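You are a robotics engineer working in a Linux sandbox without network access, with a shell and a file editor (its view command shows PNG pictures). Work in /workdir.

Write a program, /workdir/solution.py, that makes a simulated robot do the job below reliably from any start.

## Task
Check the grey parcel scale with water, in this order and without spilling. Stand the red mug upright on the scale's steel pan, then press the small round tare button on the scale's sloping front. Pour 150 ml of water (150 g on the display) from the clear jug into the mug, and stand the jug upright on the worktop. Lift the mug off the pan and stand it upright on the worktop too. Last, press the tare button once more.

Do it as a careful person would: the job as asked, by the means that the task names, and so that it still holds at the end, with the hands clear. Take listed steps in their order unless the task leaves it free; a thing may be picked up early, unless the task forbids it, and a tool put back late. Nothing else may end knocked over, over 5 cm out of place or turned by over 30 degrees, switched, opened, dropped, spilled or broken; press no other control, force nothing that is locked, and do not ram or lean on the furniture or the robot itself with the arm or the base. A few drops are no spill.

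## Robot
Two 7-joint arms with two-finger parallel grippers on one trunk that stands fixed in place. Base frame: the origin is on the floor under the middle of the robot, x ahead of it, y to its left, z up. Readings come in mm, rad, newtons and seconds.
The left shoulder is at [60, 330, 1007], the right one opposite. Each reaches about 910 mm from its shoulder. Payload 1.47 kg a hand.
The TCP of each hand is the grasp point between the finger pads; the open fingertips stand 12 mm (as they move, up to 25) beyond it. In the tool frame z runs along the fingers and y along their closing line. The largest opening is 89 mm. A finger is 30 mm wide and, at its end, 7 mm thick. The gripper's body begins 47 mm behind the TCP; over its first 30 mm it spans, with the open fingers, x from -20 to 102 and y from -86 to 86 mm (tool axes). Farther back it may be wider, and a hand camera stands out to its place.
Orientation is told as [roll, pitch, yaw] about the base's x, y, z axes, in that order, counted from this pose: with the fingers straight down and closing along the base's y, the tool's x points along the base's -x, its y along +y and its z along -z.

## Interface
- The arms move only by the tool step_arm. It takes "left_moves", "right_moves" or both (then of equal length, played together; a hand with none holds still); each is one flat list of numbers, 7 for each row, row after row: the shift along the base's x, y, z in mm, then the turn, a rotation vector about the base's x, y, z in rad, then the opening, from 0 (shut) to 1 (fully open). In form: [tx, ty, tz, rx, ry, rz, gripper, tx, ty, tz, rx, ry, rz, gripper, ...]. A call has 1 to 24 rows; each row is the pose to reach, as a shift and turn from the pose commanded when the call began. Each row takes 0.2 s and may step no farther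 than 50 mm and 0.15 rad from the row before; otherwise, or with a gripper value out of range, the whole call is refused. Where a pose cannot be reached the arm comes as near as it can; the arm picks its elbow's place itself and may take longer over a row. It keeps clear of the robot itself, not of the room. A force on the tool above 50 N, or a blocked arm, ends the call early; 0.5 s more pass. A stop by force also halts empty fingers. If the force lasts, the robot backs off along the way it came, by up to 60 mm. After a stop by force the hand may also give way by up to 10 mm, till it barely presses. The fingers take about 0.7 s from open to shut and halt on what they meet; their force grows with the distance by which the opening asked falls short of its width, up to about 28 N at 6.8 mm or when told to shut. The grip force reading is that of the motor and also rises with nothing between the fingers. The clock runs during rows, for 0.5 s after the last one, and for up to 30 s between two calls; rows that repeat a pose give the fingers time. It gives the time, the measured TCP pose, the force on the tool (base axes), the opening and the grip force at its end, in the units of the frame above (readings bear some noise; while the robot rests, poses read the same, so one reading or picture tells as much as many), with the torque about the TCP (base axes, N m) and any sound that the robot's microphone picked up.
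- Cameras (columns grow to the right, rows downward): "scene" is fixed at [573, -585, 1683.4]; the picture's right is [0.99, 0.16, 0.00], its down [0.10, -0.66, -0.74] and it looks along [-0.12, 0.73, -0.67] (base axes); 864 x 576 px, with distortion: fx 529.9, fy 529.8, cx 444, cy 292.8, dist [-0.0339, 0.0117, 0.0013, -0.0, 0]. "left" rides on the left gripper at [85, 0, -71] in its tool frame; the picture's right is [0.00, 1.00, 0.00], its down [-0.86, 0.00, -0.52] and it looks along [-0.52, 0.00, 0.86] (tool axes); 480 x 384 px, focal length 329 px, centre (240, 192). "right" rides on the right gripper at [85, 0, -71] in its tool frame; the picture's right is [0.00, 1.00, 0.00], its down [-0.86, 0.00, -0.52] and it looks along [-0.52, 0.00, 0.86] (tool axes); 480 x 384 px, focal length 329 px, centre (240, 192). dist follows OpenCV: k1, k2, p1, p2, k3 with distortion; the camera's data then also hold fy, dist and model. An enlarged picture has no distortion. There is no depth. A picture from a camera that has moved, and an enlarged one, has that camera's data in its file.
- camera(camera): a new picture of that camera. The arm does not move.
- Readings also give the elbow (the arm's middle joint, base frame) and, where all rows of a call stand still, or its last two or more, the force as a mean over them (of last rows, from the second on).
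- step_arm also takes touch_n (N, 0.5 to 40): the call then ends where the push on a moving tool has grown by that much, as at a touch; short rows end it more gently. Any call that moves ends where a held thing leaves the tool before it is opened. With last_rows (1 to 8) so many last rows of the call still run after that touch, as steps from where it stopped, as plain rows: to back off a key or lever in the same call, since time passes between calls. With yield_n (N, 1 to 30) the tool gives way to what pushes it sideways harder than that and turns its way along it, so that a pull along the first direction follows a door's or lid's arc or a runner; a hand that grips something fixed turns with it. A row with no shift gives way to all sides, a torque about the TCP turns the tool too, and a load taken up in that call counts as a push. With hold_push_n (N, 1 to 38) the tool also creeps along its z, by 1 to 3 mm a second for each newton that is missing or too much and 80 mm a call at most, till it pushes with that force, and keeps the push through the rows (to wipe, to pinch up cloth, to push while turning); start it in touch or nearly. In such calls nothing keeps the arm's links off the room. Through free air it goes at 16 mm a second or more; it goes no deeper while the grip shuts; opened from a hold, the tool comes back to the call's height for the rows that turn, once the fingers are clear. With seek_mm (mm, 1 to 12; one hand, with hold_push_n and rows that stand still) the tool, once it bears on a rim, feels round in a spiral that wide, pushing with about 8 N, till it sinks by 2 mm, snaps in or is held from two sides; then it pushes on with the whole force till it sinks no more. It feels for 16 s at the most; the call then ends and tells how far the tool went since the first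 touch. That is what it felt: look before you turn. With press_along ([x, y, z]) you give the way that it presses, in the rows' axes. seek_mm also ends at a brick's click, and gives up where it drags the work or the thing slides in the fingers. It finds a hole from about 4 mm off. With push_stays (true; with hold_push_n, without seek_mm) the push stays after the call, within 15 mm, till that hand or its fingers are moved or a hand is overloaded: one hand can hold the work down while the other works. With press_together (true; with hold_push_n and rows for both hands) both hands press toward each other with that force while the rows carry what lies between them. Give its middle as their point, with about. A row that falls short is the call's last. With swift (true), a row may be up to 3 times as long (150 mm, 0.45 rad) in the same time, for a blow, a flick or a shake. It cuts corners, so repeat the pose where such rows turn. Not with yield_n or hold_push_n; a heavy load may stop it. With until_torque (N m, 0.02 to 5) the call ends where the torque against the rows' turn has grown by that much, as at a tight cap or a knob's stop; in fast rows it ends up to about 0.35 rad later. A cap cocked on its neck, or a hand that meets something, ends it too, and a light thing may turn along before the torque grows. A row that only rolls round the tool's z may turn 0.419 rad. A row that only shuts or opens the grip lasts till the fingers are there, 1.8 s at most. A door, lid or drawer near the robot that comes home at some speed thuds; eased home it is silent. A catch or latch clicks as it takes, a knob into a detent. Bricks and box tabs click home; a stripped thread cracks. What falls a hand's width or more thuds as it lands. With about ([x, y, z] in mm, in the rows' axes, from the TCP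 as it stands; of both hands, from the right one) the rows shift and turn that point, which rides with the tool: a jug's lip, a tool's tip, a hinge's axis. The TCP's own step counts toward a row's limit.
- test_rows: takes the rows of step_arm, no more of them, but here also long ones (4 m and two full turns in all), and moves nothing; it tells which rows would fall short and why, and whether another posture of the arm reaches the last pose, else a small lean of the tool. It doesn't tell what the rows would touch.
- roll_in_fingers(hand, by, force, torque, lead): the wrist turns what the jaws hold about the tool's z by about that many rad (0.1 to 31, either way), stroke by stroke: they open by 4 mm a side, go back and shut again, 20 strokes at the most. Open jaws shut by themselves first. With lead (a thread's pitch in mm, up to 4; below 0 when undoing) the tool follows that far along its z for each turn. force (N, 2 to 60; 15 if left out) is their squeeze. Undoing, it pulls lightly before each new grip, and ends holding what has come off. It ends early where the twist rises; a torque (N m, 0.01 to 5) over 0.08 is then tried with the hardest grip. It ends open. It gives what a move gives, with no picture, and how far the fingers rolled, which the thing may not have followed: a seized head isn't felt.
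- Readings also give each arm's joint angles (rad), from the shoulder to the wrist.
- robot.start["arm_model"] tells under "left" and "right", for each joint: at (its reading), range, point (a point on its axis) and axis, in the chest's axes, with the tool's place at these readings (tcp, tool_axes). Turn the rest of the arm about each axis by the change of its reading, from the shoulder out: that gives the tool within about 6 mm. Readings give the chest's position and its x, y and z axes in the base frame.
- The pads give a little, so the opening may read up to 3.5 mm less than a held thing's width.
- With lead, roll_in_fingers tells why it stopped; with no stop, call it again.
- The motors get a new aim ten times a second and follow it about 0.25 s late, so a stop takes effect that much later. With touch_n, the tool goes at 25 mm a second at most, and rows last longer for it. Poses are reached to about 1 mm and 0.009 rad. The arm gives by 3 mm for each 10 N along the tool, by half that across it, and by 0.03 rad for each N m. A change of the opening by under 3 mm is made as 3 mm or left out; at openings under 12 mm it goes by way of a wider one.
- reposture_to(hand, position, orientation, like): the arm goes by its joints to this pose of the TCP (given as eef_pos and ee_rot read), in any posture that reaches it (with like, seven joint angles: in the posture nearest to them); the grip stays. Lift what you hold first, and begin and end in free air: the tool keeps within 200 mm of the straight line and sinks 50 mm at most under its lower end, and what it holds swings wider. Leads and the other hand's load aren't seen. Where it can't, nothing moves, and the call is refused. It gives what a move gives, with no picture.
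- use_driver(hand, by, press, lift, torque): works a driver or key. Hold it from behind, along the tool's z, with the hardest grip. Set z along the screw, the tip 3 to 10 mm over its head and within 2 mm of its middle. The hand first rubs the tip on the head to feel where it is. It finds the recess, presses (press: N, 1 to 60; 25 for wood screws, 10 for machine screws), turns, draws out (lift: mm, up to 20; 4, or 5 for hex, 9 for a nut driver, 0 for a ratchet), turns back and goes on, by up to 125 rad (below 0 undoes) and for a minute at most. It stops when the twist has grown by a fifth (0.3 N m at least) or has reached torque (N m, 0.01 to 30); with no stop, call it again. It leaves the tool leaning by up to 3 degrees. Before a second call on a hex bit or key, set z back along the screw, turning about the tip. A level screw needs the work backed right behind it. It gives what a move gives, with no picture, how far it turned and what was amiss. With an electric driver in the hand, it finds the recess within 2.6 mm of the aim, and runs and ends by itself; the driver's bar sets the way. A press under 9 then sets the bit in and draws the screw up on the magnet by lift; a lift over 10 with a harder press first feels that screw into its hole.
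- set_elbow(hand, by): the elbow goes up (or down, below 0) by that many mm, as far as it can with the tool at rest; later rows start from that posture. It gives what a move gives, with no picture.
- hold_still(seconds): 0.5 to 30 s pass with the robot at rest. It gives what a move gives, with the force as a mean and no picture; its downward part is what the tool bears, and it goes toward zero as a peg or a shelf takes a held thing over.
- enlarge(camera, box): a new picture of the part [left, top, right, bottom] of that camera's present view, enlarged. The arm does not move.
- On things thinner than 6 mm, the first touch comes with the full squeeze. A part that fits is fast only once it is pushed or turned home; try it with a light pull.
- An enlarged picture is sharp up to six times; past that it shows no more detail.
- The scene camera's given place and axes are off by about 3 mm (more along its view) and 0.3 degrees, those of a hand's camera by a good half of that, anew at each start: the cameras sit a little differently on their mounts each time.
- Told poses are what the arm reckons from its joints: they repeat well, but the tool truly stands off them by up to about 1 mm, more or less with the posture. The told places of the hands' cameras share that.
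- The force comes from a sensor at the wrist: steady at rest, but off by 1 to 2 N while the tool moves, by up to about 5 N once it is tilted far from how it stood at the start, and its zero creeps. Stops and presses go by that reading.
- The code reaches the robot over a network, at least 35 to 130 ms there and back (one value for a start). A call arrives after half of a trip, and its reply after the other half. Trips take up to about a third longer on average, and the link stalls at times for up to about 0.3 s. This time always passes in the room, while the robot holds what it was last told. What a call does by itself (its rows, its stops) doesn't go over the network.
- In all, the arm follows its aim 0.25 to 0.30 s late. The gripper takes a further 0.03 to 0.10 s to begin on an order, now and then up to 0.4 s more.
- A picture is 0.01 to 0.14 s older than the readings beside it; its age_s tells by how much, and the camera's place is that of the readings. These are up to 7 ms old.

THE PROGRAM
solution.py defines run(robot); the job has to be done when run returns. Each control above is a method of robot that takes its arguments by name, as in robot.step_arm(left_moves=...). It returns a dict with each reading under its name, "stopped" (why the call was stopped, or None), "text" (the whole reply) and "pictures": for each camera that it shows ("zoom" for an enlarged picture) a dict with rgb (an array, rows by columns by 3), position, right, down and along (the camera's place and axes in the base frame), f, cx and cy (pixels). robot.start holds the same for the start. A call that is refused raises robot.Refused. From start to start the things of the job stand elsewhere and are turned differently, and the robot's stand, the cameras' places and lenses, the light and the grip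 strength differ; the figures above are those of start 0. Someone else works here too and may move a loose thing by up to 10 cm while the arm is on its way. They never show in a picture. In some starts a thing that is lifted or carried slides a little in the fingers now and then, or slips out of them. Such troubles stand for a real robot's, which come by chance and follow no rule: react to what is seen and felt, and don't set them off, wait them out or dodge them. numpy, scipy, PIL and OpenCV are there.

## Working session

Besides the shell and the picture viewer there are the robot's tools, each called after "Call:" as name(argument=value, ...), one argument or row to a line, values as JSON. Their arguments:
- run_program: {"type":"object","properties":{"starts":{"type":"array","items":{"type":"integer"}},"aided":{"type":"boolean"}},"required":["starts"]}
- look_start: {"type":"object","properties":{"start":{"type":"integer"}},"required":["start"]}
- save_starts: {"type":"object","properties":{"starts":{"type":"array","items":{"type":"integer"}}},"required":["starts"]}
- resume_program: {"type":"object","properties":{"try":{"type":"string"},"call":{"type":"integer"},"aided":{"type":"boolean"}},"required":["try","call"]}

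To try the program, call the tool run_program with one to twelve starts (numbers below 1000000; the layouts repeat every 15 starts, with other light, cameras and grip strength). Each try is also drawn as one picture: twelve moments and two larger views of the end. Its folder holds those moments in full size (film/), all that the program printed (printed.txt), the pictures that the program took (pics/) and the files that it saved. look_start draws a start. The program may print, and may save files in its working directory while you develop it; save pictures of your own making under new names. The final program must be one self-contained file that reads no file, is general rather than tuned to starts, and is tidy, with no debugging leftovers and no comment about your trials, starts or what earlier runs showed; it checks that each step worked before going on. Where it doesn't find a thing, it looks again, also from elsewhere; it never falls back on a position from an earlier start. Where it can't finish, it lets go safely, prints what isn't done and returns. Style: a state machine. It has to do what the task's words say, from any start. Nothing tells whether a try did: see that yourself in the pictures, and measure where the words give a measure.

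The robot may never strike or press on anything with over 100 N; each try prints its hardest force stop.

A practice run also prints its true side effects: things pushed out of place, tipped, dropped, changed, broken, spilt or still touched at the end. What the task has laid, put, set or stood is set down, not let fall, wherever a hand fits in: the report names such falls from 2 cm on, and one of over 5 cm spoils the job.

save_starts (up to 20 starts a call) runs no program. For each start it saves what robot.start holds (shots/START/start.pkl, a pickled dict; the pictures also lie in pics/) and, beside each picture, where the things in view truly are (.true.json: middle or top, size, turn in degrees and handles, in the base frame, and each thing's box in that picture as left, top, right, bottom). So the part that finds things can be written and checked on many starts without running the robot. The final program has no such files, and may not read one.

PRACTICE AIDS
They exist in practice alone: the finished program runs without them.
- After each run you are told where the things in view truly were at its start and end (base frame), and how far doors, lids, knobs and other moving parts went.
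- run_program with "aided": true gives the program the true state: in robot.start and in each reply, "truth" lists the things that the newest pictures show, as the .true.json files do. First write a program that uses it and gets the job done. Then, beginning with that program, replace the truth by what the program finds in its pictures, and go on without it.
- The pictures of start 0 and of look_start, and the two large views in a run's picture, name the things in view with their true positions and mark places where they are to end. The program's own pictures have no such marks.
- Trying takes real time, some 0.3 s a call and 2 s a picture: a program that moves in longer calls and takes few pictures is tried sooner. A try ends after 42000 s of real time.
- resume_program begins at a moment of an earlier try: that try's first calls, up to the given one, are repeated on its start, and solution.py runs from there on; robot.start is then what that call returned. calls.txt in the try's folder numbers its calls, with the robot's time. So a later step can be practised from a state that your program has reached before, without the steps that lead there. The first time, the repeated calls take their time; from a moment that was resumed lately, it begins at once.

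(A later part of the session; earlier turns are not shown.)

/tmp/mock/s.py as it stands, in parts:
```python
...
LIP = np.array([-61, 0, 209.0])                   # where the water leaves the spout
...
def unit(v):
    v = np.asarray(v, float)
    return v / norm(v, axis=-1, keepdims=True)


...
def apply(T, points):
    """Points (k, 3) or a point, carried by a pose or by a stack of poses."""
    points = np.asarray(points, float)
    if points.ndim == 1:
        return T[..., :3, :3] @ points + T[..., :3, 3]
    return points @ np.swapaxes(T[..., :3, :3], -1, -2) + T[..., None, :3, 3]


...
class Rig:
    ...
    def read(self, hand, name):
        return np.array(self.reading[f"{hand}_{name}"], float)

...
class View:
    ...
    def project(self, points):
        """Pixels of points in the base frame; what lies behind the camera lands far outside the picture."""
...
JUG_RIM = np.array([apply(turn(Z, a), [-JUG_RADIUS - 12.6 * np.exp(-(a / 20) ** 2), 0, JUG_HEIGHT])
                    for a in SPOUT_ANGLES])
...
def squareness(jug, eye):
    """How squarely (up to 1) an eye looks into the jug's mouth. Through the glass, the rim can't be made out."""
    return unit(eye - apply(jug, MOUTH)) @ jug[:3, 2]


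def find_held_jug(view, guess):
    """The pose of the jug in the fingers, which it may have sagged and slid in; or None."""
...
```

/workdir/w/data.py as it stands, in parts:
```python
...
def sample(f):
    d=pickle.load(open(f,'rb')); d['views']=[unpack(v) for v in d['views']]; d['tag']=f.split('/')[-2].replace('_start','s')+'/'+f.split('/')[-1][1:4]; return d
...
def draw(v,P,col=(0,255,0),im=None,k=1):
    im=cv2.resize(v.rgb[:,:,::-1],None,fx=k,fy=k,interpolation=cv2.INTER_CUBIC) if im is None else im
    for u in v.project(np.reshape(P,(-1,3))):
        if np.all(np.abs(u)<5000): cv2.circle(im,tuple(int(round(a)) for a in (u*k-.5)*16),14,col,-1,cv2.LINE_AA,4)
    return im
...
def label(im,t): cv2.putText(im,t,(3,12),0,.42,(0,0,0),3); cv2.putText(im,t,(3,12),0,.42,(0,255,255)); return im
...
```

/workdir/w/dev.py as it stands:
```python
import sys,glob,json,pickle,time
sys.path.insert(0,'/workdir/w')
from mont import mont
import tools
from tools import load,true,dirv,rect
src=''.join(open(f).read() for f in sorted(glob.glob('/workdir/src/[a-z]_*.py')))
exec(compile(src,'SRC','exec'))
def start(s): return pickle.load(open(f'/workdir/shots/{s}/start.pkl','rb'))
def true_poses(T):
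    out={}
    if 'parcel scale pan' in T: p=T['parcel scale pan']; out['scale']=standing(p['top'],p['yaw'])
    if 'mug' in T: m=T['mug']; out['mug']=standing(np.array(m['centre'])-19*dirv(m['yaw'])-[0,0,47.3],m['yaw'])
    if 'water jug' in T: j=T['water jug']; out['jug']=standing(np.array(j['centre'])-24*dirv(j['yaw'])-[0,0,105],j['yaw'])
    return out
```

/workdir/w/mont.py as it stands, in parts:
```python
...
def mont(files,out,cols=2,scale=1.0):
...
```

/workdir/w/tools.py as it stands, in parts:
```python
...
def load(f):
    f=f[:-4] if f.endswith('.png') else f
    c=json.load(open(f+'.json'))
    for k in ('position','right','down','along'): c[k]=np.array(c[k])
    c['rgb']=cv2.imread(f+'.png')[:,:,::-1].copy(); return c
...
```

Call:
run_program(
  starts=[308,310,312,316,317,326],
  aided=true,
)

```text
start 308: the program ran to its end; ended at 312 s after 250 calls; force stops 0; side effects: none; picture: runs/034_start308/film.png
truly, at the start (base frame, mm): mug middle [590.0, -65.0, 957.0], turned -154.0 degrees; parcel scale pan top [675.0, 293.0, 1015.0], turned -45.0 degrees; parcel scale tare button middle [602.0, 135.0, 974.0], slid to -0.0 (shut 0.0, open 2.0); water jug middle [399.0, -8.0, 1015.0], turned 112.0 degrees; short worktop top [714.0, 49.0, 910.0], turned 45.0 degrees; parcel scale middle [661.0, 279.0, 1120.0], turned -45.0 degrees
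truly, at the end (base frame, mm): mug middle [595.0, -46.0, 957.0], turned 136.0 degrees; parcel scale pan top [675.0, 293.0, 1015.0], turned -45.0 degrees; parcel scale tare button middle [602.0, 135.0, 974.0], slid to -0.0 (shut 0.0, open 2.0); water jug middle [399.0, -7.0, 1015.0], turned 108.0 degrees; short worktop top [714.0, 49.0, 910.0], turned 45.0 degrees
truly, parts that move: parcel scale tare button slides from 0 (shut) to 2 (open) mm: -0 at the start, -0 to 1.5 on the way, -0 at the end
find_mug left [ 649.1  263.7 1013. ] -140 ERR [-0.4 -2.5 -1.7] 0.0 deg 0.1s
[ 213.1|1378]   v81 find_jug scene [405.7 -30.2 908.5] -254 ERR [-0.7 -0.4 -1.5] 1.6 deg 0.1s
[ 216.3|1382]   v82 find_mug left [ 649.1  264.4 1012.7] -140 ERR [-0.4 -1.8 -2. ] 0.0 deg 0.2s
[ 219.3|1387]   v83 find_mug left [ 649.   264.4 1011.9] -140 ERR [-0.5 -1.8 -2.8] 0.0 deg 0.2s
[ 222.1|1411]   stop: stopped in row 6 (left hand): the held thing left the tool; the commanded pose is now the 
[ 226.3|1413]    release F [ 0.4 -1.7  0.6] unladen 0.1 z 1058.8
taking the mug: the mug has slipped out of the fingers
[ 232.3|1439] == take_mug
[ 234.6|1442]    look_from left cpu 0
[ 234.6|1444]   v84 find_mug left [ 646.2  237.8 1012.3] -124 ERR [-0.2 -2.2 -2.4] 1.1 deg 1.4s
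[ 234.6|1447]   v85 find_mug scene [ 646.   241.  1010.8] -120 ERR [-0.3  1.  -3.9] 3.0 deg 0.2s
[ 247.8|1469]    begin left cost 1.4 open 89 pitch 60 heading 0 q [ 0.5 -0.1 -0.1  1.7 -0.4  1.1  0.8] cpu 10
[ 248.9|1472]   v86 find_mug left [ 646.7  238.1 1013.1] -124 ERR [ 0.4 -1.8 -1.6] 1.0 deg 0.1s
[ 248.9|1473]   v87 find_jug scene [405.7 -31.2 907.4] -252 ERR [-0.7 -1.4 -2.6] 0.5 deg 0.1s
[ 252.1|1477]   v88 find_mug left [ 645.9  238.3 1011. ] -124 ERR [-0.4 -1.7 -3.7] 1.0 deg 0.2s
[ 255.1|1481]   v89 find_mug left [ 646.4  238.7 1013.9] -124 ERR [ 0.1 -1.3 -0.8] 1.0 deg 0.2s
[ 259.8|1488]    pick_up weight 4.9 width 79.2 squeeze 28.3 M [ 80. -10.  30.] in hand off by [0.6 1.1 4.1] tilt 0 cpu 1
[ 259.8|1488] == stand_mug
[ 283.8|1521]    release F [ 1.8 -0.1  2.5] unladen 0.1 z 903.1
[ 290.5|1529]   v90 find_mug left [606.3 -60.3 909. ] -224 ERR [-2.4 -1.1 -0.7] 0.0 deg 0.2s
[ 290.5|1530]   v91 find_mug scene [607.4 -60.2 908.4] -224 ERR [-1.2 -1.  -1.3] 0.0 deg 0.2s
[ 290.5|1530] == tare
[ 290.5|1531]    refresh_scale [ 674.6  291.7 1012.1] -45.8 lean 0.3 worktop 909.1 scene_error [5.7 2.  0. ] ERR [-0.4 -1.3 -2.9] -0.8 cpu 0
[ 296.4|1537]    begin left cost 0.7 open 0 pitch 59 heading 0 q [ 0.7  0.1 -0.1  1.7 -0.5  1.3  0.5] cpu 0
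[ 296.4|1538]   v92 find_button left [601.7 133.8 973.6] ERR [-0.3 -1.2 -2.4] 0.0s
[ 300.3|1547]   stop: stopped in row 13 (left hand): touch
[ 300.3|1547]    heard: click
[ 306.1|1551]   v93 display scene 0 
[ 306.1|1551] == clear
[ 311.5|1558]   v94 find_jug scene [405.2 -31.5 908.2] -253 ERR [-1.3 -1.7 -1.8] 1.2 deg 0.1s
[ 311.5|1559]   v95 find_mug scene [606.4 -59.9 908. ] -224 ERR [-2.3 -0.7 -1.7] 0.0 deg 0.2s
Not done: working without a spill. The mug fell with water in it.

start 310: the program ran to its end; ended at 295 s after 226 calls; force stops 0; side effects: none; picture: runs/034_start310/film.png
truly, at the start (base frame, mm): mug middle [602.0, -80.0, 957.0], turned -99.0 degrees; parcel scale pan top [684.0, 285.0, 1015.0], turned -45.0 degrees; parcel scale tare button middle [611.0, 127.0, 974.0], slid to -0.0 (shut 0.0, open 2.0); water jug middle [388.0, 18.0, 1015.0], turned 102.0 degrees; short worktop top [679.0, 85.0, 910.0], turned 45.0 degrees
truly, at the end (base frame, mm): mug middle [608.0, -83.0, 957.0], turned -77.0 degrees; parcel scale pan top [684.0, 285.0, 1015.0], turned -45.0 degrees; parcel scale tare button middle [611.0, 127.0, 974.0], slid to -0.0 (shut 0.0, open 2.0); water jug middle [372.0, 9.0, 1015.0], turned 98.0 degrees; short worktop top [679.0, 85.0, 910.0], turned 45.0 degrees
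truly, parts that move: parcel scale tare button slides from 0 (shut) to 2 (open) mm: -0 at the start, -0 to 1.4 on the way, -0 at the end
 148.3|1149]   v61 display scene 150 tilt 58.47  Fz -10.3 M [ 11.5 -34.2  40. ] lip [ 8.9 -2.  32.8]
The display shows 150 g.
[ 148.3|1149] == stand_jug
[ 180.7|1204]    release F [-1.5 -1.4  3.4] unladen 0.3 z 908.8
[ 187.5|1215]   v62 find_jug scene None 0.1s
[ 196.0|1225]    look_from right cpu 0
[ 196.0|1226]   v63 find_jug right [374.3 -15.7 910. ] -261 ERR [-1. -1. -0.] 0.9 deg 0.1s
[ 196.0|1227]   v64 find_jug scene None 0.1s
[ 196.0|1227] == take_mug
[ 196.0|1228]   v65 find_mug scene [ 654.2  254.  1014.1] -24 ERR [ 2.3 -0.3 -0.6] 2.0 deg 0.2s
[ 200.3|1260]   reposture left off by 0.01
[ 216.1|1264]    begin left cost 1.3 open 89 pitch 60 heading 0 q [ 0.2 -0.1 -0.1  1.8 -0.   1.   0. ] cpu 11
[ 217.1|1266]   v66 find_mug left [ 653.7  254.5 1012.9] -28 ERR [ 1.8  0.2 -1.8] 2.0 deg 0.2s
[ 217.1|1267]   v67 find_jug scene None 0.1s
[ 220.2|1272]   v68 find_mug left [ 653.2  254.6 1012.4] -28 ERR [ 1.3  0.3 -2.3] 2.0 deg 0.2s
[ 223.2|1278]   v69 find_mug scene [ 653.4  255.2 1012.5] -24 ERR [ 1.4  0.9 -2.2] 2.0 deg 1.3s
[ 229.0|1288]    pick_up weight 4.6 width 78.8 squeeze 24.8 M [ 20. -70.  20.] in hand off by [-0.3 -0.1  2.1] tilt 0 cpu 2
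[ 229.0|1288] == stand_mug
[ 251.2|1321]    release F [ 0.7 -1.7  3.1] unladen 0.2 z 903.7
[ 257.8|1329]   v70 find_mug left [603.5 -64.6 912.2] -76 ERR [-0.2 -0.1  2.5] 1.0 deg 0.2s
[ 257.8|1330]   v71 find_mug scene [606.2 -69.9 911.5] -76 ERR [ 2.4 -5.4  1.8] 1.0 deg 0.2s
[ 257.8|1330] == tare
[ 257.8|1331]    refresh_scale [ 682.9  288.9 1013.9] -44.9 lean 0.7 worktop 909.7 scene_error [1.6 0.2 0. ] ERR [-1.1  3.9 -1.1] 0.1 cpu 0
[ 264.9|1339]    begin left cost 0.4 open 0 pitch 59 heading 0 q [ 0.7  0.2 -0.   1.6 -0.6  1.3  2.1] cpu 0
[ 264.9|1340]   v72 find_button left [610.8 127.6 972.2] ERR [ 0.8  1.6 -3.8] 0.0s
[ 268.8|1348]   stop: stopped in row 12 (left hand): touch
[ 268.8|1348]    heard: click
[ 275.0|1353]   v73 display scene 0 
[ 275.0|1353] == clear
[ 275.0|1356]   reposture left off by 0.02
[ 281.6|1362]   v74 find_jug scene None 0.1s
[ 285.6|1366]    look_from right cpu 0
[ 285.6|1367]   v75 find_jug right None 0.1s
[ 290.5|1372]    look_from right cpu 0
[ 290.5|1372]   v76 find_jug right [374.6 -14.1 909.9] -264 ERR [-0.7  0.7 -0.1] 2.4 deg 0.1s
[ 290.5|1374]   v77 find_jug scene None 0.1s
[ 290.5|1374]   v78 find_mug right [605.  -64.4 910.9] -76 ERR [1.3 0.1 1.2] 1.0 deg 0.1s
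[ 290.5|1376]   v79 find_mug scene [603.1 -63.7 910.5] -76 ERR [-0.6  0.7  0.8] 1.0 deg 0.2s
The scale is checked.

start 312: the program ran to its end; ended at 302 s after 263 calls; force stops 0; side effects: none; picture: runs/034_start312/film.png
truly, at the start (base frame, mm): mug middle [609.0, -90.0, 957.0], turned 109.0 degrees; parcel scale pan top [730.0, 239.0, 1015.0], turned -45.0 degrees; parcel scale tare button middle [657.0, 81.0, 974.0], slid to -0.0 (shut 0.0, open 2.0); water jug middle [412.0, 97.0, 1015.0], turned -132.0 degrees; short worktop top [714.0, 49.0, 910.0], turned 45.0 degrees; parcel scale middle [716.0, 225.0, 1120.0], turned -45.0 degrees
truly, at the end (base frame, mm): mug middle [607.0, -91.0, 957.0], turned 117.0 degrees; parcel scale pan top [730.0, 239.0, 1015.0], turned -45.0 degrees; parcel scale tare button middle [657.0, 81.0, 974.0], slid to -0.0 (shut 0.0, open 2.0); water jug middle [407.0, 97.0, 1015.0], turned -130.0 degrees; short worktop top [714.0, 49.0, 910.0], turned 45.0 degrees
truly, parts that move: parcel scale tare button slides from 0 (shut) to 2 (open) mm: -0 at the start, -0 to 1.1 on the way, -0 at the end
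 145 tilt 81.53  Fz -10.3 M [ 31.9 352.   50. ] lip [16.5 -8.1 20.1]
[ 174.2|1594]   v89 display scene 150 tilt 82.00  Fz -10.4 M [ 25.  370.8  10. ] lip [16.7 -9.3 20.5]
[ 177.8|1662] == pour
[ 177.8|1665]   v90 find_held_jug scene [ 497.4  283.6 1082.2] -200 ERR [  5.1 -11.8   4.8] 1.4 deg tilt 57.7 in hand [-0.3 -4.6  1.1] bar [-0.1  9.9 12. ] 0.0s
[ 177.8|1667]   v91 display scene 150 tilt 57.74  Fz -10.3 M [  5.1 -72.6  10. ] lip [17.  -5.  27.4]
The display shows 150 g.
[ 177.8|1667] == stand_jug
[ 209.7|1719]    release F [-0.9 -2.3  5. ] unladen -1.3 z 905.9
[ 216.5|1730]   v92 find_jug scene [427.4 104.8 917.1] -133 ERR [  4.9 -10.6   7.1] 3.3 deg 0.1s
[ 216.5|1730] == take_mug
[ 216.5|1731]   v93 find_mug scene [ 702.   212.4 1012.3] -239 ERR [-0.1  2.5 -2.4] 1.3 deg 0.2s
[ 222.4|1763]   reposture left off by 0.05
[ 233.9|1766]   reposture left off by 0.03
[ 238.6|1770]    begin left cost 1.6 open 89 pitch 60 heading 0 q [-0.3  0.1  0.5  1.6 -0.   1.   0. ] cpu 10
[ 239.7|1772]   v94 find_mug left [ 702.3  210.7 1013.1] -239 ERR [ 0.2  0.8 -1.6] 1.3 deg 0.2s
[ 239.7|1773]   v95 find_jug scene [426.5 105.3 916.5] -133 ERR [  4.  -10.1   6.5] 3.3 deg 0.1s
[ 243.1|1778]   v96 find_mug left [ 702.2  211.  1013.2] -239 ERR [ 0.1  1.1 -1.5] 1.3 deg 0.2s
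[ 246.1|1784]   v97 find_mug scene [ 701.8  212.9 1011.8] -239 ERR [-0.3  3.  -2.9] 1.3 deg 1.4s
[ 252.3|1793]    pick_up weight 4.6 width 78.3 squeeze 27.8 M [-30.  40. -20.] in hand off by [-0.1 -0.2  1.3] tilt 0 cpu 2
[ 252.3|1793] == stand_mug
[ 274.8|1829]    release F [0.5 0.8 0.9] unladen -0.5 z 906.2
[ 281.0|1835]   v98 find_mug left [ 614.3 -107.   912.7] -244 ERR [-1.3  1.   3. ] 1.0 deg 0.2s
[ 281.0|1837]   v99 find_mug scene [ 617.9 -113.9  911.3] -244 ERR [ 2.3 -6.   1.6] 1.0 deg 0.3s
[ 281.0|1837] == tare
[ 281.0|1838]    refresh_scale [ 727.4  240.3 1016.8] -43.6 lean 0.8 worktop 910.2 scene_error [-6.4 -6.1  0. ] ERR [-2.6  1.3  1.8] 1.4 cpu 0
[ 286.5|1843]    begin left cost 0.4 open 0 pitch 59 heading 0 q [ 0.5  0.5  0.3  1.1 -0.7  1.5  1.6] cpu 0
[ 286.5|1843]   v100 find_button left [656.7  80.6 976.2] ERR [0.7 0.6 0.2] 0.0s
[ 290.4|1851]   stop: stopped in row 14 (left hand): touch
[ 290.4|1851]    heard: click
[ 296.3|1855]   v101 display scene 0 
[ 296.3|1855] == clear
[ 302.1|1861]   v102 find_jug scene [422.6 112.8 917.4] -135 ERR [ 0.2 -2.5  7.4] 4.9 deg 0.1s
[ 302.1|1863]   v103 find_mug scene [ 613.5 -105.9  911.4] -244 ERR [-2.1  2.   1.7] 1.0 deg 0.2s
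The scale is checked.

start 316: the program ran to its end; ended at 271 s after 215 calls; force stops 0; side effects: none; picture: runs/034_start316/film.png
truly, at the start (base frame, mm): mug middle [619.0, 4.0, 957.0], turned 57.0 degrees; parcel scale pan top [699.0, 341.0, 1015.0], turned -45.0 degrees; parcel scale tare button middle [625.0, 183.0, 974.0], slid to -0.0 (shut 0.0, open 2.0); water jug middle [442.0, 13.0, 1015.0], turned 41.0 degrees
truly, at the end (base frame, mm): mug middle [620.0, 3.0, 957.0], turned 57.0 degrees; parcel scale pan top [699.0, 341.0, 1015.0], turned -45.0 degrees; parcel scale tare button middle [625.0, 183.0, 974.0], slid to -0.0 (shut 0.0, open 2.0); water jug middle [443.0, 18.0, 1015.0], turned 39.0 degrees
truly, parts that move: parcel scale tare button slides from 0 (shut) to 2 (open) mm: -0 at the start, -0 to 1.2 on the way, -0 at the end
8 M [225.2 433.8 440. ] lip [12.1 -4.3 23.6]
[ 148.3|1037]   v63 display scene 145 tilt 79.88  Fz -9.8 M [225.2 433.8 440. ] lip [12.1 -4.3 23.6]
[ 148.3|1044]   v64 display scene 150 tilt 79.88  Fz -9.8 M [225.2 433.8 440. ] lip [12.1 -4.3 23.6]
[ 152.7|1160] == pour
[ 152.7|1163]   v65 find_held_jug scene [ 485.3  423.9 1088.5] -212 ERR [ 0.6 -7.8  4.7] 3.2 deg tilt 58.3 in hand [ 0.3 -2.7 -2.7] bar [ 1.1 -2.2  3.5] 0.0s
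[ 152.7|1164]   v66 display scene 150 tilt 58.28  Fz -9.5 M [277.7   7.5 340. ] lip [12.7 -3.1 32.2]
The display shows 150 g.
[ 152.7|1164] == stand_jug
[ 189.5|1225]    release F [0.3 2.1 4.3] unladen -1.7 z 914.8
[ 196.4|1236]   v67 find_jug scene [422.3   1.5 911.6] 38 ERR [-2.  -1.4  1.6] 0.6 deg 0.1s
[ 196.4|1236] == take_mug
[ 196.4|1237]   v68 find_mug scene [ 671.5  314.3 1015.1] -228 ERR [-0.2  3.4  0.4] 0.0 deg 0.2s
[ 211.1|1264]    begin left cost 2.2 open 89 pitch 72 heading 0 q [ 0.9  0.3 -1.1  1.3  0.3  1.4 -0.2] cpu 9
[ 212.1|1266]   v69 find_mug left [ 671.4  311.  1014.4] -228 ERR [-0.3  0.1 -0.3] 0.0 deg 0.2s
[ 212.1|1268]   v70 find_jug scene [422.7   1.1 912.3] 38 ERR [-1.7 -1.8  2.3] 0.6 deg 0.1s
[ 215.4|1273]   v71 find_mug left [ 671.3  311.2 1015. ] -228 ERR [-0.4  0.3  0.3] 0.0 deg 0.3s
[ 218.5|1278]   v72 find_mug left [ 670.6  310.8 1013.6] -228 ERR [-1.1 -0.1 -1.1] 0.0 deg 0.3s
[ 223.7|1287]    pick_up weight 4.1 width 78.5 squeeze 28.2 M [40. 60. 20.] in hand off by [ 1.2 -0.2 -0.1] tilt 0 cpu 1
[ 223.7|1287] == stand_mug
[ 243.8|1319]    release F [-2.1  0.1  3.9] unladen -1.1 z 906.5
[ 250.2|1327]   v73 find_mug left [610.3 -13.4 910.8] 56 ERR [ 0.7 -0.4  1.1] 1.0 deg 0.2s
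[ 250.2|1328]   v74 find_mug scene [611.2 -14.2 911.5] 56 ERR [ 1.6 -1.3  1.8] 1.0 deg 0.2s
[ 250.2|1328] == tare
[ 250.2|1330]   v75 find_scale scene None 0.4s
[ 250.2|1330]    refresh_scale [ 698.9  340.7 1015.8] -43.7 lean 0.9 worktop 910.5 scene_error [ 5.6 -2.   0. ] ERR [-0.1 -0.3  0.8] 1.3 cpu 0
[ 256.1|1336]    begin left cost 1.9 open 0 pitch 73 heading 0 q [ 1.3  0.3 -1.   1.5 -0.   1.3  0.1] cpu 0
[ 256.1|1336]   v76 find_button left [626.1 181.3 973.3] ERR [ 1.1 -0.7 -2.7] 0.0s
[ 260.0|1344]   stop: stopped in row 12 (left hand): touch
[ 260.0|1344]    heard: click
[ 265.4|1348]   v77 display scene 0 
[ 265.4|1348] == clear
[ 270.6|1355]   v78 find_jug scene [421.8   1.  912.3] 37 ERR [-2.5 -1.9  2.3] 2.4 deg 0.1s
[ 270.6|1356]   v79 find_mug scene [610.3 -14.1 911.5] 56 ERR [ 0.7 -1.2  1.8] 1.0 deg 0.2s
The scale is checked.

start 317: the program ran to its end; ended at 424 s after 306 calls; force stops 0; side effects: spilled 8 ml or g; something was spilt; picture: runs/034_start317/film.png
truly, at the start (base frame, mm): mug middle [667.0, -90.0, 957.0], turned -95.0 degrees; parcel scale pan top [750.0, 290.0, 1015.0], turned -45.0 degrees; parcel scale tare button middle [676.0, 132.0, 974.0], slid to -0.0 (shut 0.0, open 2.0); water jug middle [484.0, 95.0, 1015.0], turned -162.0 degrees; short worktop top [750.0, 85.0, 910.0], turned 45.0 degrees
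truly, at the end (base frame, mm): mug middle [654.0, -88.0, 957.0], turned -138.0 degrees; parcel scale pan top [750.0, 290.0, 1015.0], turned -45.0 degrees; parcel scale tare button middle [676.0, 132.0, 974.0], slid to -0.0 (shut 0.0, open 2.0); water jug middle [482.0, 99.0, 1015.0], turned -154.0 degrees; short worktop top [750.0, 85.0, 910.0], turned 45.0 degrees
truly, parts that move: parcel scale tare button slides from 0 (shut) to 2 (open) mm: -0 at the start, -0 to 1.7 on the way, -0 at the end
4] bar [ -3.5 -16.1 -21.2] 0.0s
[ 283.6|1316]   v87 display right 150 tilt 58.75  Fz -11.2 M [-71.2 -11.4 -10. ] lip [ 1.2 19.4 54.3]
The display shows 150 g.
[ 283.6|1316] == stand_jug
[ 316.1|1374]    release F [-1.8 -0.2  0.6] unladen 0.2 z 911.7
[ 323.9|1385]   v88 find_jug scene None 0.1s
[ 328.8|1391]    look_from left cpu 0
[ 328.8|1391]   v89 find_jug left [504.8 111.1 908.7] -154 ERR [ 1.3  1.5 -1.3] 0.3 deg 0.1s
[ 328.8|1392]   v90 find_jug scene None 0.1s
[ 328.8|1392] == take_mug
[ 328.8|1394]   v91 find_mug scene [ 718.   268.7 1014.8] -107 ERR [-2.5  0.9  0.1] 2.5 deg 0.2s
[ 328.8|1414]   reposture left off by 0.02
[ 342.0|1417]    begin left cost 1.9 open 89 pitch 45 heading 0 q [-0.4  0.3  1.   1.5 -1.   1.3  1.4] cpu 9
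[ 343.1|1419]   v92 find_mug left [ 721.   268.9 1015.9] -108 ERR [0.5 1.1 1.2] 2.0 deg 0.2s
[ 343.1|1420]   v93 find_jug scene None 0.1s
[ 346.3|1424]   v94 find_mug left [ 721.9  269.7 1014.4] -108 ERR [ 1.4  1.8 -0.3] 2.0 deg 0.2s
[ 349.3|1430]   v95 find_mug scene [ 716.9  270.1 1012. ] -108 ERR [-3.6  2.3 -2.7] 2.0 deg 1.4s
[ 355.2|1439]    pick_up weight 4.3 width 78.4 squeeze 28.3 M [-20. -60. -80.] in hand off by [-1.  -1.9  0.7] tilt 0 cpu 2
[ 355.2|1439] == stand_mug
[ 376.1|1479]    release F [-1.2  0.2  3.5] unladen -0.6 z 904.9
[ 383.1|1487]   v96 find_mug left [668.3 -75.7 909.2] -140 ERR [ 0.2 -0.4 -0.5] 2.0 deg 0.2s
[ 383.1|1489]   v97 find_mug scene [670.5 -73.8 909.5] -140 ERR [ 2.4  1.5 -0.2] 2.0 deg 0.2s
[ 383.1|1489] == tare
[ 383.1|1490]    refresh_scale [ 748.1  295.  1011. ] -44.7 lean 1.0 worktop 910.9 scene_error [ 4.2 -8.   0. ] ERR [-1.9  5.  -4. ] 0.3 cpu 0
[ 389.2|1496]    begin left cost 3.4 open 0 pitch 73 heading 0 q [ 0.   0.7  0.8  1.  -0.8  1.7  2.5] cpu 0
[ 389.2|1496]   v98 find_button left [677.9 134.3 972. ] ERR [ 1.9  3.3 -4. ] 0.0s
[ 393.1|1504]   stop: stopped in row 13 (left hand): touch
[ 393.1|1504]    heard: click
[ 404.1|1513]    look_from left cpu 0
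[ 404.1|1513]   v99 display left 0 
[ 404.1|1513] == clear
[ 407.2|1518]   reposture left off by 0.01
[ 411.2|1521]   v100 find_jug scene None 0.1s
[ 418.2|1528]    look_from left cpu 0
[ 418.2|1528]   v101 find_jug left [504.9 110.3 909.9] -154 ERR [ 1.4  0.8 -0.1] 0.4 deg 0.1s
[ 418.2|1529]   v102 find_jug scene None 0.1s
[ 418.2|1531]   v103 find_mug left [668.9 -75.4 907.9] -140 ERR [ 0.8 -0.1 -1.8] 2.0 deg 1.4s
[ 418.2|1534]   v104 find_mug scene [668.6 -75.8 909.6] -140 ERR [ 0.5 -0.5 -0.1] 2.0 deg 0.2s
The scale is checked.

start 326: the program ran to its end; ended at 294 s after 221 calls; force stops 0; side effects: none; picture: runs/034_start326/film.png
truly, at the start (base frame, mm): mug middle [398.0, -80.0, 957.0], turned 0.0 degrees; parcel scale pan top [715.0, 108.0, 1015.0], turned -90.0 degrees; parcel scale tare button middle [551.0, 48.0, 974.0], slid to -0.0 (shut 0.0, open 2.0); water jug middle [333.0, 139.0, 1015.0], turned -148.0 degrees; short worktop top [590.0, -70.0, 910.0], turned 0.0 degrees
truly, at the end (base frame, mm): mug middle [397.0, -83.0, 957.0], turned -6.0 degrees; parcel scale pan top [715.0, 108.0, 1015.0], turned -90.0 degrees; parcel scale tare button middle [551.0, 48.0, 974.0], slid to -0.0 (shut 0.0, open 2.0); water jug middle [334.0, 137.0, 1015.0], turned -148.0 degrees
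truly, parts that move: parcel scale tare button slides from 0 (shut) to 2 (open) mm: -0 at the start, -0 to 1.8 on the way, -0 at the end
132.8  384.9  170. ] lip [ 8.   1.1 21.3]
[ 157.8|1090]   v64 display left 145 tilt 84.36  Fz -11.5 M [-132.8  384.9  170. ] lip [ 8.   1.1 21.3]
[ 157.8|1099]   v65 display left 150 tilt 84.36  Fz -11.5 M [-132.8  384.9  170. ] lip [ 8.   1.1 21.3]
[ 163.7|1175] == pour
[ 163.7|1177]   v66 find_held_jug scene [ 457.6   90.3 1081.8] -174 ERR [ 2.6 -2.1 -0.4] 1.1 deg tilt 57.8 in hand [ 2.3 -3.3  2.2] bar [-0.9  3.   1.1] 0.0s
[ 163.7|1178]   v67 display left 150 tilt 57.79  Fz -11.3 M [-146.2  -55.9  170. ] lip [10.2 -2.9 32.3]
The display shows 150 g.
[ 163.7|1178] == stand_jug
[ 198.3|1237]    release F [ 1.7 -2.5  3.2] unladen 0.6 z 904.7
[ 205.0|1248]   v68 find_jug scene [353.5 151.  909.6] -149 ERR [-0.8  1.3 -0.4] 0.7 deg 0.1s
[ 205.0|1248] == take_mug
[ 205.0|1250]   v69 find_mug scene [ 675.7  111.7 1013.3] -12 ERR [ 2.1 -0.2 -1.4] 3.0 deg 0.2s
[ 224.9|1285]    begin left cost 1.4 open 89 pitch 60 heading 0 q [ 0.2  0.   0.2  1.6 -0.   1.   0. ] cpu 11
[ 226.1|1287]   v70 find_mug left [ 675.8  111.4 1012.7] -16 ERR [ 2.2 -0.5 -2. ] 1.0 deg 0.2s
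[ 226.1|1289]   v71 find_jug scene [353.3 150.8 909.2] -149 ERR [-1.   1.1 -0.8] 0.7 deg 0.0s
[ 229.4|1293]   v72 find_mug left [ 675.3  111.5 1012.9] -16 ERR [ 1.6 -0.5 -1.8] 1.0 deg 0.2s
[ 232.4|1297]   v73 find_mug left [ 675.6  111.2 1013.2] -16 ERR [ 2.  -0.7 -1.5] 1.0 deg 0.2s
[ 237.3|1305]    pick_up weight 4.0 width 78.5 squeeze 28.2 M [-120.   40.  -80.] in hand off by [-1.1  1.4  2.8] tilt 0 cpu 1
[ 237.3|1305] == stand_mug
[ 259.2|1337]    release F [-0.9  1.3  2.6] unladen 0.3 z 907.2
[ 265.9|1345]   v74 find_mug left [378.4 -80.7 909.5] -4 ERR [ 0.3  0.3 -0.2] 2.0 deg 0.2s
[ 265.9|1347]   v75 find_mug scene [378.6 -80.9 909.9] -4 ERR [0.5 0.1 0.2] 2.0 deg 0.2s
[ 265.9|1347] == tare
[ 265.9|1348]    refresh_scale [ 716.9  111.  1010.8] -89.3 lean 0.4 worktop 909.2 scene_error [-1.6 -4.2  0. ] ERR [ 1.9  3.  -4.2] 0.7 cpu 0
[ 270.8|1353]    begin left cost 1.6 open 0 pitch 67 heading 0 q [ 0.3  0.1  0.5  1.7 -0.4  1.3  1.5] cpu 0
[ 270.8|1354]   v76 find_button left [551.5  48.1 972. ] ERR [ 0.5  0.1 -4. ] 0.0s
[ 274.7|1362]   stop: stopped in row 11 (left hand): touch
[ 274.7|1362]    heard: click
[ 285.8|1371]    look_from left cpu 0
[ 285.8|1372]   v77 display left 0 
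[ 285.8|1372] == clear
[ 293.3|1379]   v78 find_jug scene [353.8 151.9 910.5] -148 ERR [-0.6  2.2  0.5] 0.3 deg 0.1s
[ 293.3|1380]   v79 find_mug scene [378.5 -80.3 910. ] -4 ERR [0.4 0.7 0.3] 2.0 deg 0.2s
The scale is checked.
```

```bash
cd /workdir && sed -n '/== take_jug/,/== stand_jug/p' runs/034_start317/printed.txt | sed 's/ *Fz.*M \[[^]]*\]//; s/ [0-9.]*s$//; s/|[ 0-9]*\]/]/' | tr -s ' ' | cut -c1-170 | awk '!(/display/ && (++n%2))' | head -120
```

```text
[ 216.7] == take_jug
[ 216.7] v38 find_mug left [ 719.6 267.3 1016.1] -111 ERR [-0.9 -0.5 1.4] 1.5 deg
[ 216.7] v39 find_mug scene [ 721. 269.6 1014.7] -107 ERR [ 0.5 1.7 -0. ] 2.5 deg
[ 216.7] reposture left off by 0.03
[ 221.1] look_from left cpu 0
[ 221.1] v40 find_jug left [508.1 103.5 911.5] -161 ERR [1.3 1. 1.5] 0.9 deg
[ 221.1] v41 find_jug scene [503.8 105.1 907.7] -161 ERR [-3.1 2.7 -2.3] 0.9 deg
[ 223.8] reposture left off by 0.07
[ 225.8] reposture left off by 0.01
[ 227.5] reposture left off by 0.00
[ 233.6] begin left cost 2.6 open 44 pitch 23 heading -155 q [ 0.4 -0.8 -0.3 2.7 1.1 0.9 -1.7] cpu 2
[ 234.7] v42 find_jug scene None
[ 234.7] v43 find_jug left [508.1 103.5 910.9] -161 ERR [1.3 1. 0.9] 0.9 deg
[ 234.7] v44 find_mug scene [ 716. 271.7 1012.4] -108 ERR [-4.5 3.9 -2.3] 2.0 deg
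[ 238.1] v45 find_jug scene None
[ 241.0] v46 find_jug scene [503.5 105.1 907.4] -159 ERR [-3.3 2.7 -2.6] 3.1 deg
[ 249.3] pick_up weight 12.6 width 17.9 squeeze 28.2 M [-320. 600. 10.] cpu 1
[ 249.3] == aim
[ 252.3] v47 find_mug scene [ 717.1 271.2 1012.8] -108 ERR [-3.4 3.4 -1.9] 2.0 deg
[ 255.7] v48 find_held_jug scene [ 523.9 179.5 1108.4] -156 ERR [1. 1.5 1.7] 2.4 deg tilt 52.2 in hand [-0.9 -4.6 -0. ] bar [ 2.6 0.8 -0.5]
[ 261.8] look_from right cpu 1
[ 264.0] == pour
[ 264.0] v50 find_held_jug scene [ 517.2 176.5 1096.1] -155 ERR [-0.3 3.9 0.3] 1.3 deg tilt 60.7 in hand [-1.1 -4.9 1.4] bar [ 2.4 2.2 -0.8]
[ 264.0] v51 display right 0 tilt 60.67 lip [12.2 1. 35.4]
[ 265.7] v52 find_held_jug scene [ 514.4 173.1 1119.7] -155 ERR [-0.8 1.5 -1.8] 0.7 deg tilt 70.1 in hand [-1.1 -5.2 1.9] bar [ 2.7 3.3 -0.5]
[ 266.8] v54 find_held_jug scene [ 512.4 173.5 1125.6] -155 ERR [-2.5 4.9 -1. ] 1.2 deg tilt 71.9 in hand [-0.8 -5.5 3.1] bar [ 2.6 4.2 -0.9]
[ 266.8] v55 display right 0 tilt 71.29 lip [10.7 2.8 24. ]
[ 267.8] v56 find_held_jug scene [ 514.1 171.8 1130.5] -155 ERR [-2.1 3.9 -1.5] 1.7 deg tilt 72.9 in hand [-0.8 -5.3 1.7] bar [ 2.9 2.7 -0.5]
[ 269.0] v58 find_held_jug scene [ 515.2 170.4 1134.9] -155 ERR [ 2. -1.5 0.2] 2.0 deg tilt 73.9 in hand [-0.7 -5.1 0.2] bar [ 3.4 1.5 -0.2]
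[ 269.0] v59 display right 0 tilt 73.76 lip [10.7 -0. 24.3]
[ 270.0] v60 find_held_jug scene [ 514.5 169.4 1141.5] -156 ERR [ 2.4 -5. -0.3] 4.6 deg tilt 75.7 in hand [-0.6 -5.5 -2.4] bar [ 3.9 -2.7 0.6]
[ 271.1] v62 find_held_jug scene [ 507.7 165.3 1152.9] -152 ERR [-13.2 1.4 -7.2] 5.5 deg tilt 80.7 in hand [ 2.6 -9.3 1.4] bar [ 4.1 -0.4 0. ]
[ 271.1] v63 display right 25 tilt 76.21 lip [11.4 1.2 22.4]
[ 272.2] v64 find_held_jug scene [ 512.6 163.9 1154.5] -151 ERR [-15.7 7. -9.4] 6.4 deg tilt 81.0 in hand [ 3.4 -8.7 1.7] bar [ 1.4 -1.9 -3.9]
[ 273.3] v66 find_held_jug scene [ 517.1 164.5 1158.1] -151 ERR [-17.4 7.6 -12.3] 5.5 deg tilt 81.4 in hand [ 3.2 -8.3 1.1] bar [-0.5 -6.9 -6. ]
[ 273.3] v67 display right 70 tilt 77.98 lip [-0. 8.6 31.5]
[ 274.3] v68 find_held_jug scene [ 516.8 165.5 1160.8] -152 ERR [-20.5 12.2 -13.8] 6.8 deg tilt 82.2 in hand [ 3.2 -8.5 -0.1] bar [ -2.4 -13.6 -7.7]
[ 275.4] v70 find_held_jug scene [ 520. 163.5 1163.5] -151 ERR [-20.4 9.8 -15.5] 5.1 deg tilt 82.4 in hand [ 3.4 -8.1 0.6] bar [ -3.7 -12.5 -9. ]
[ 275.4] v71 display right 100 tilt 79.14 lip [-3.4 13.9 36.5]
[ 276.4] v72 find_held_jug scene [ 521.2 163.2 1163.4] -151 ERR [-21.5 14.8 -16.2] 7.5 deg tilt 82.4 in hand [ 3.8 -7.6 -0.2] bar [ -5.8 -15.1 -10.6]
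[ 277.6] v74 display right 130 tilt 79.65 lip [-3.9 20.9 39.2]
[ 278.5] v76 display right 140 tilt 79.65 lip [-4. 17.5 38.5]
[ 278.5] v78 display right 140 tilt 79.65 lip [-4. 17.5 38.5]
[ 278.5] v80 display right 140 tilt 79.65 lip [-4. 17.5 38.5]
[ 278.5] v82 display right 140 tilt 79.65 lip [-4. 17.5 38.5]
[ 278.5] v84 display right 140 tilt 79.65 lip [-4. 17.5 38.5]
[ 283.6] == pour
[ 283.6] v86 find_held_jug scene [ 521.6 163.5 1087.6] -152 ERR [-22.4 16.5 -20. ] 5.9 deg tilt 58.8 in hand [ 4.3 -5.5 0.4] bar [ -3.5 -16.1 -21.2]
[ 283.6] v87 display right 150 tilt 58.75 lip [ 1.2 19.4 54.3]
[ 283.6] == stand_jug
```

```bash
cd /workdir && cat > w/sh2.py <<'E'
exec(open('/workdir/w/data.py').read())
_bf=best_fit; LAST=[None]
def best_fit(f,*a,**k): LAST[0]=_bf(f,-9,0); return _bf(f,*a,**k)
ims=[]
for a in sys.argv[1:]:
    r,n=a.split(':')
    for k in n.split(','):
        d=sample(glob.glob(f'/workdir/runs/{r}/v{int(k):03d}_*.pkl')[0]); v=d['views'][0]; T=d['truth']
        find_held_jug(v,*d['args']); F=LAST[0]
        im=draw(v,apply(F.pose,JUG_RIM[::2])); im=draw(v,apply(T,JUG_RIM[::2]),(255,0,0),im)
        c=v.project(apply(T,LIP)).astype(int); x=int(np.clip(c[0]-230,0,im.shape[1]-460))
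        ims.append(label(im[:,x:x+460].copy(),d['tag']+' %.2f sq %.2f'%(F.score,squareness(T,v.eye))))
        e=apply(F.pose,LIP)-apply(T,LIP); s=unit(apply(T,LIP)-v.eye); print(k,'along %.1f across %.1f'%(e@s,norm(e-e@s*s)),s*10)
mont(ims,'w/a.png',4)
E
python3 w/sh2.py 034_start317:56,60,62,64,68,70,72,86
```

```text
56 along 4.3 across 1.9 [-5.7  5.6 -6. ]
60 along -4.0 across 3.8 [-5.7  5.6 -6. ]
62 along 12.6 across 8.3 [-5.7  5.6 -6. ]
64 along 18.5 across 6.5 [-5.7  5.6 -6. ]
68 along 26.8 across 6.6 [-5.6  5.6 -6. ]
70 along 26.3 across 7.5 [-5.6  5.7 -6. ]
72 along 30.3 across 5.4 [-5.6  5.6 -6. ]
86 along 34.0 across 4.1 [-5.7  5.7 -5.9]
```

View /workdir/w/a.png

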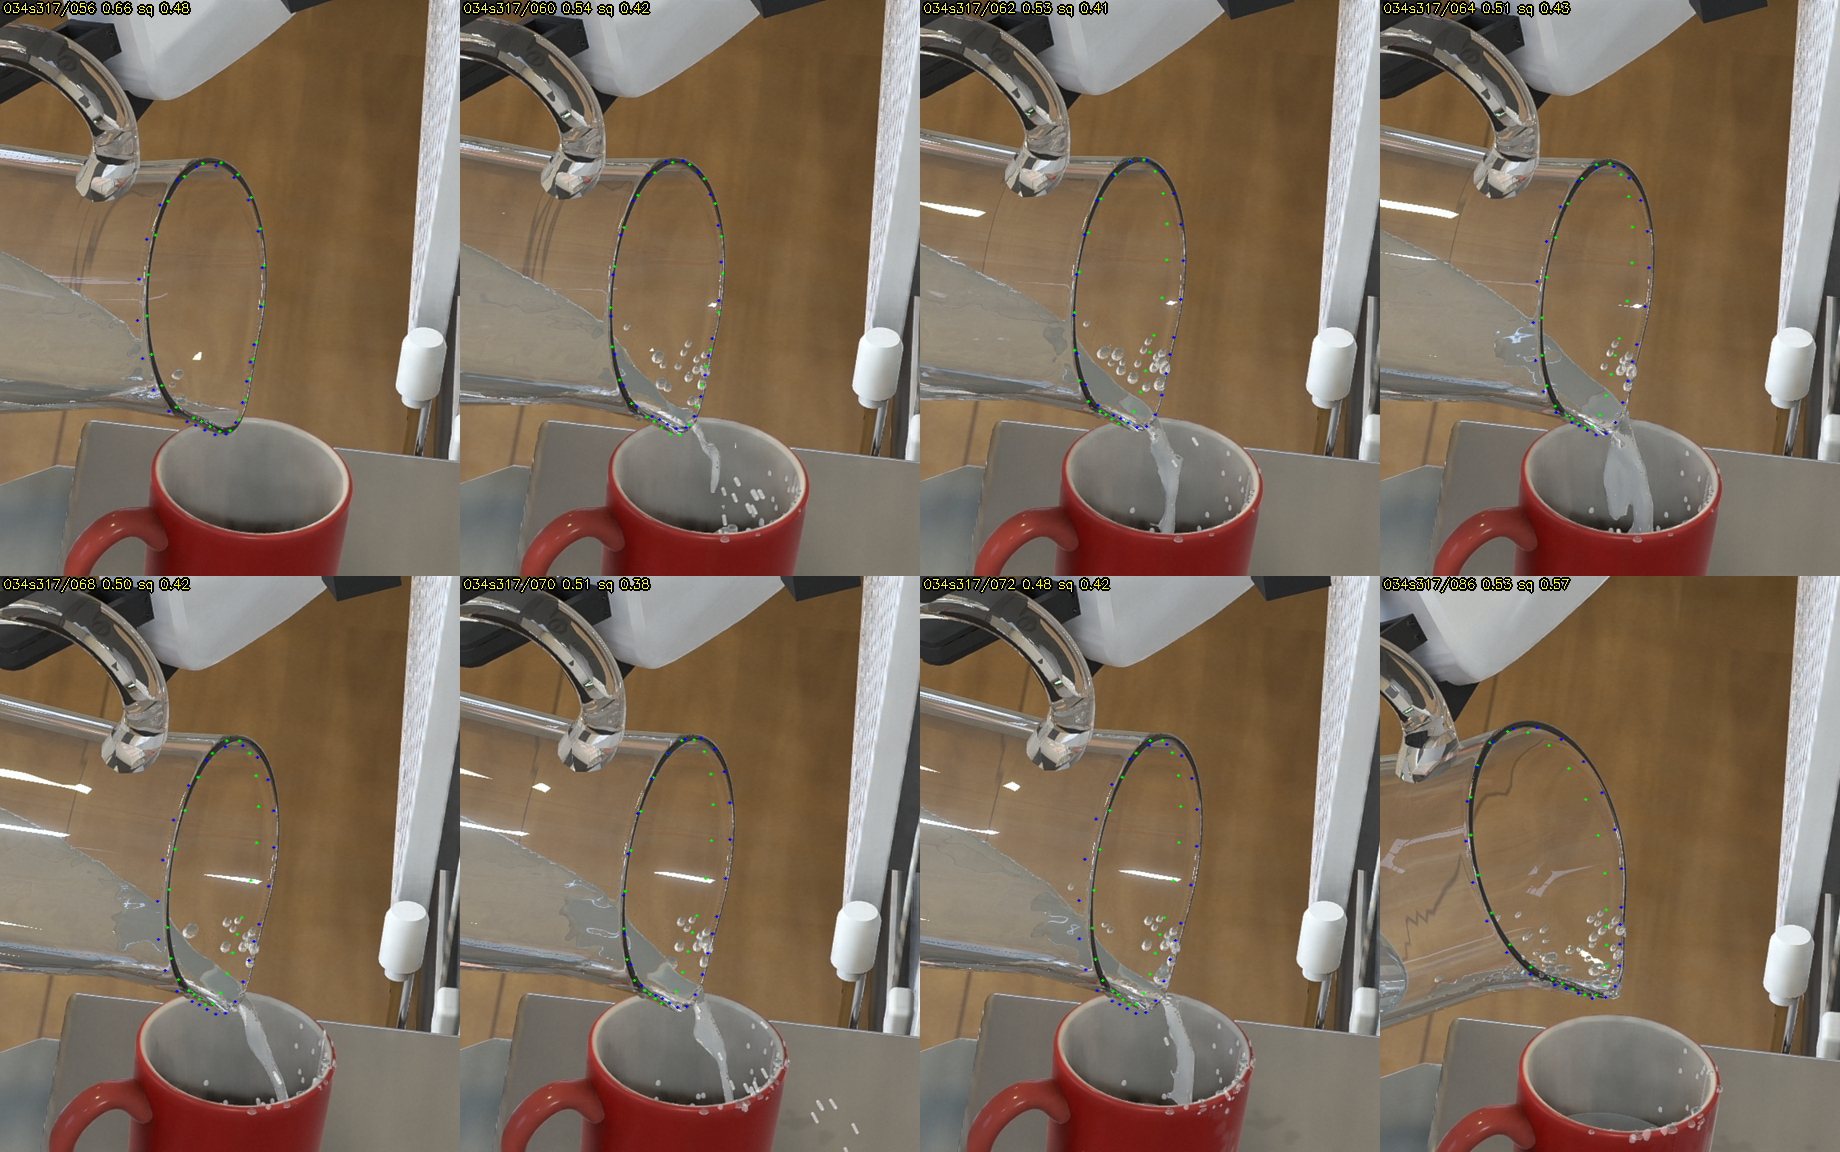

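```bash
cd /workdir && grep -v "^\[" runs/034_start3*/printed.txt | cut -c10-130; sed -n '1,/== take_jug/p' runs/034_start317/printed.txt | grep -E "==|stop|heard|begin|pick_up|LYING" | cut -c1-120; for s in 308 310 312 316 326; do echo $s $(grep "begin.*open 44" runs/034_start$s/printed.txt | cut -c15-70); grep " lip " runs/034_start$s/printed.txt | sed 's/.*display [a-z]* \([0-9]*\) tilt \([0-9]*\).*lip/\1g \2°/' | uniq | awk 'NR%3==1' | tr -s ' ' | tr '\n' ';'; echo; done; python3 -c "
import pickle;d=pickle.load(open('runs/034_start317/v070_find_held_jug.pkl','rb'));print(d['fresh'])"
```

```text
start308/printed.txt:taking the mug: the mug has been moved
start308/printed.txt:The display shows 150 g.
start308/printed.txt:taking the mug: the mug has slipped out of the fingers
start308/printed.txt:Not done: working without a spill. The mug fell with water in it.
start310/printed.txt:The display shows 150 g.
start310/printed.txt:The scale is checked.
start312/printed.txt:The display shows 150 g.
start312/printed.txt:The scale is checked.
start316/printed.txt:The display shows 150 g.
start316/printed.txt:The scale is checked.
start317/printed.txt:taking the mug: the mug has been moved
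start317/printed.txt:taking the mug: the mug has slipped out of the fingers
start317/printed.txt:The display shows 150 g.
start317/printed.txt:The scale is checked.
start326/printed.txt:The display shows 150 g.
start326/printed.txt:The scale is checked.
[   0.0|   0] == survey
[  24.0|  30] == take_mug
[  31.5|  42]    begin left cost 3.0 open 89 pitch 72 heading 0 q [ 0.3  0.6  0.5  1.  -0.2  1.3 -0.2] cpu 2
[  37.8|  50] == take_mug
[  71.2| 106]    begin right cost 1.3 open 89 pitch 60 heading 0 q [ 0.2  0.1 -0.1  1.7  0.4  0.9 -0.9] cpu 25
[  83.4| 121]    pick_up weight 3.0 width 79.2 squeeze 28.3 M [-20.   0. -20.] in hand off by [ 0.4  1.5 -0.5] tilt 0 cp
[  83.4| 121] == stand_mug
[ 107.0| 146] == take_mug
[ 119.6| 159]    begin left cost 2.3 open 89 pitch 45 heading 0 q [ 1.4  0.8 -0.9  1.1 -0.1  1.2  1.3] cpu 2
[ 128.9| 173]   stop: stopped in row 6 (left hand): the held thing left the tool; the commanded pose is now the 
[ 138.8| 180] == take_mug
[ 157.8| 202]    begin left cost 3.5 open 36 pitch 60 heading 0 q [ 1.1  0.6 -0.7  1.3  0.1  1.   0.5] cpu 1
[ 169.6| 220]    pick_up weight 3.0 width 10.9 squeeze 27.9 M [ 70. -80. -40.] in hand off by [ 2.1  3.2 -0.3] tilt 0 cp
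[ 169.6| 220] == stand_mug
[ 195.0| 254] == tare
[ 200.7| 262]    begin left cost 3.7 open 0 pitch 73 heading 0 q [ 0.8  0.6 -0.6  1.1  0.   1.5 -0.4] cpu 0
[ 204.6| 273]   stop: stopped in row 13 (left hand): touch
[ 204.6| 273]    heard: click
[ 216.7| 287] == take_jug
308 begin left cost 3.5 open 44 pitch 32 heading 129 q [
0g 56° [16.1 13.8 67.1];0g 72° [ 8.9 5. 23.4];0g 75° [ 8.9 2.2 23.2];40g 79° [ 9.5 -0. 22. ];85g 82° [ 9.4 1.2 21.7];130g 83° [ 9.1 0.2 22.3];145g 83° [ 9.3 -4.4 22.3];
310 begin left cost 3.1 open 44 pitch 32 heading 128 q [
0g 47° [ 6.7 9.4 82.1];0g 73° [ 11.4 -10.9 20.6];0g 77° [ 7.8 -3.2 22.5];40g 80° [ 9.8 -2.6 21.4];100g 82° [ 8.7 -2.5 21.3];140g 83° [ 8.3 -4.4 21.7];
312 begin right cost 2.7 open 44 pitch 4 heading 160 q [
0g 51° [ 8.4 -1.9 76. ];0g 72° [12.1 -3.1 21.7];10g 76° [12.7 -4.9 21. ];75g 79° [13.4 -6.3 21.1];130g 80° [13.4 -5.1 20.2];150g 80° [13.4 -5.1 20.2];145g 78° [17.8 -7.6 17.7];145g 79° [16.6 -7. 20.1];145g 80° [17.6 -6.8 19.3];145g 80° [ 16.5 -10.8 19.9];150g 82° [16.7 -9.3 20.5];
316 begin left cost 3.6 open 44 pitch 14 heading 148 q [
0g 50° [ 9. -0.1 80.2];0g 72° [12.2 -6.7 22.9];20g 76° [12.7 -5.5 22. ];75g 78° [11.3 -4.1 24. ];125g 79° [12.1 -4.3 23.6];150g 79° [12.1 -4.3 23.6];
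326 begin right cost 1.8 open 44 pitch 4 heading 186 q [
0g 51° [ 7.5 -3.1 75.9];0g 73° [ 8.9 0.3 21.7];0g 77° [ 9.8 1.8 20.5];25g 80° [ 8.1 -0.6 22.3];90g 83° [ 8.8 -1. 21.3];130g 84° [ 8. -1.9 21.9];150g 84° [ 8. 1.1 21.3];
{'mug': {'name': 'mug', 'centre': [714.0, 250.0, 1062.0], 'size': [116.0, 78.0, 95.0], 'yaw': -110.0, 'tilt': 0, 'foot_top_z': [1015.0, 1110.0], 'handles': [[696.0, 200.0, 1070.0]]}, 'parcel scale pan': {'name': 'parcel scale pan', 'top': [750.0, 290.0, 1015.0], 'size': [296.0, 220.0], 'yaw': -45.0}, 'parcel scale tare button': {'name': 'parcel scale tare button', 'centre': [676.0, 132.0, 974.0], 'handles': [[676.0, 131.0, 976.0]], 'moves': 'slides', 'axis': [0.36, 0.36, -0.86], 'now': -0.0, 'shut_open': [0.0, 2.0]}, 'water jug': {'name': 'water jug', 'centre': [623.0, 205.0, 1210.0], 'size': [175.0, 119.0, 210.0], 'yaw': -152.0, 'tilt': 79, 'foot_top_z': [1104.0, 1316.0], 'handles': [[635.0, 210.0, 1294.0]]}, 'short worktop': {'name': 'short worktop', 'top': [750.0, 85.0, 910.0], 'size': [560.0, 480.0], 'yaw': 45.0}, 'parcel scale': {'name': 'parcel scale', 'centre': [735.0, 276.0, 1120.0], 'size': [320.0, 360.0, 420.0], 'yaw': -45.0, 'tilt': 0, 'foot_top_z': [910.0, 1330.0]}, 'parcel': {'name': 'parcel', 'centre': [989.0, 93.0, 955.0], 'size': [240.0, 190.0, 90.0], 'yaw': -45.0, 'tilt': 0, 'foot_top_z': [910.0, 1000.0]}}
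```

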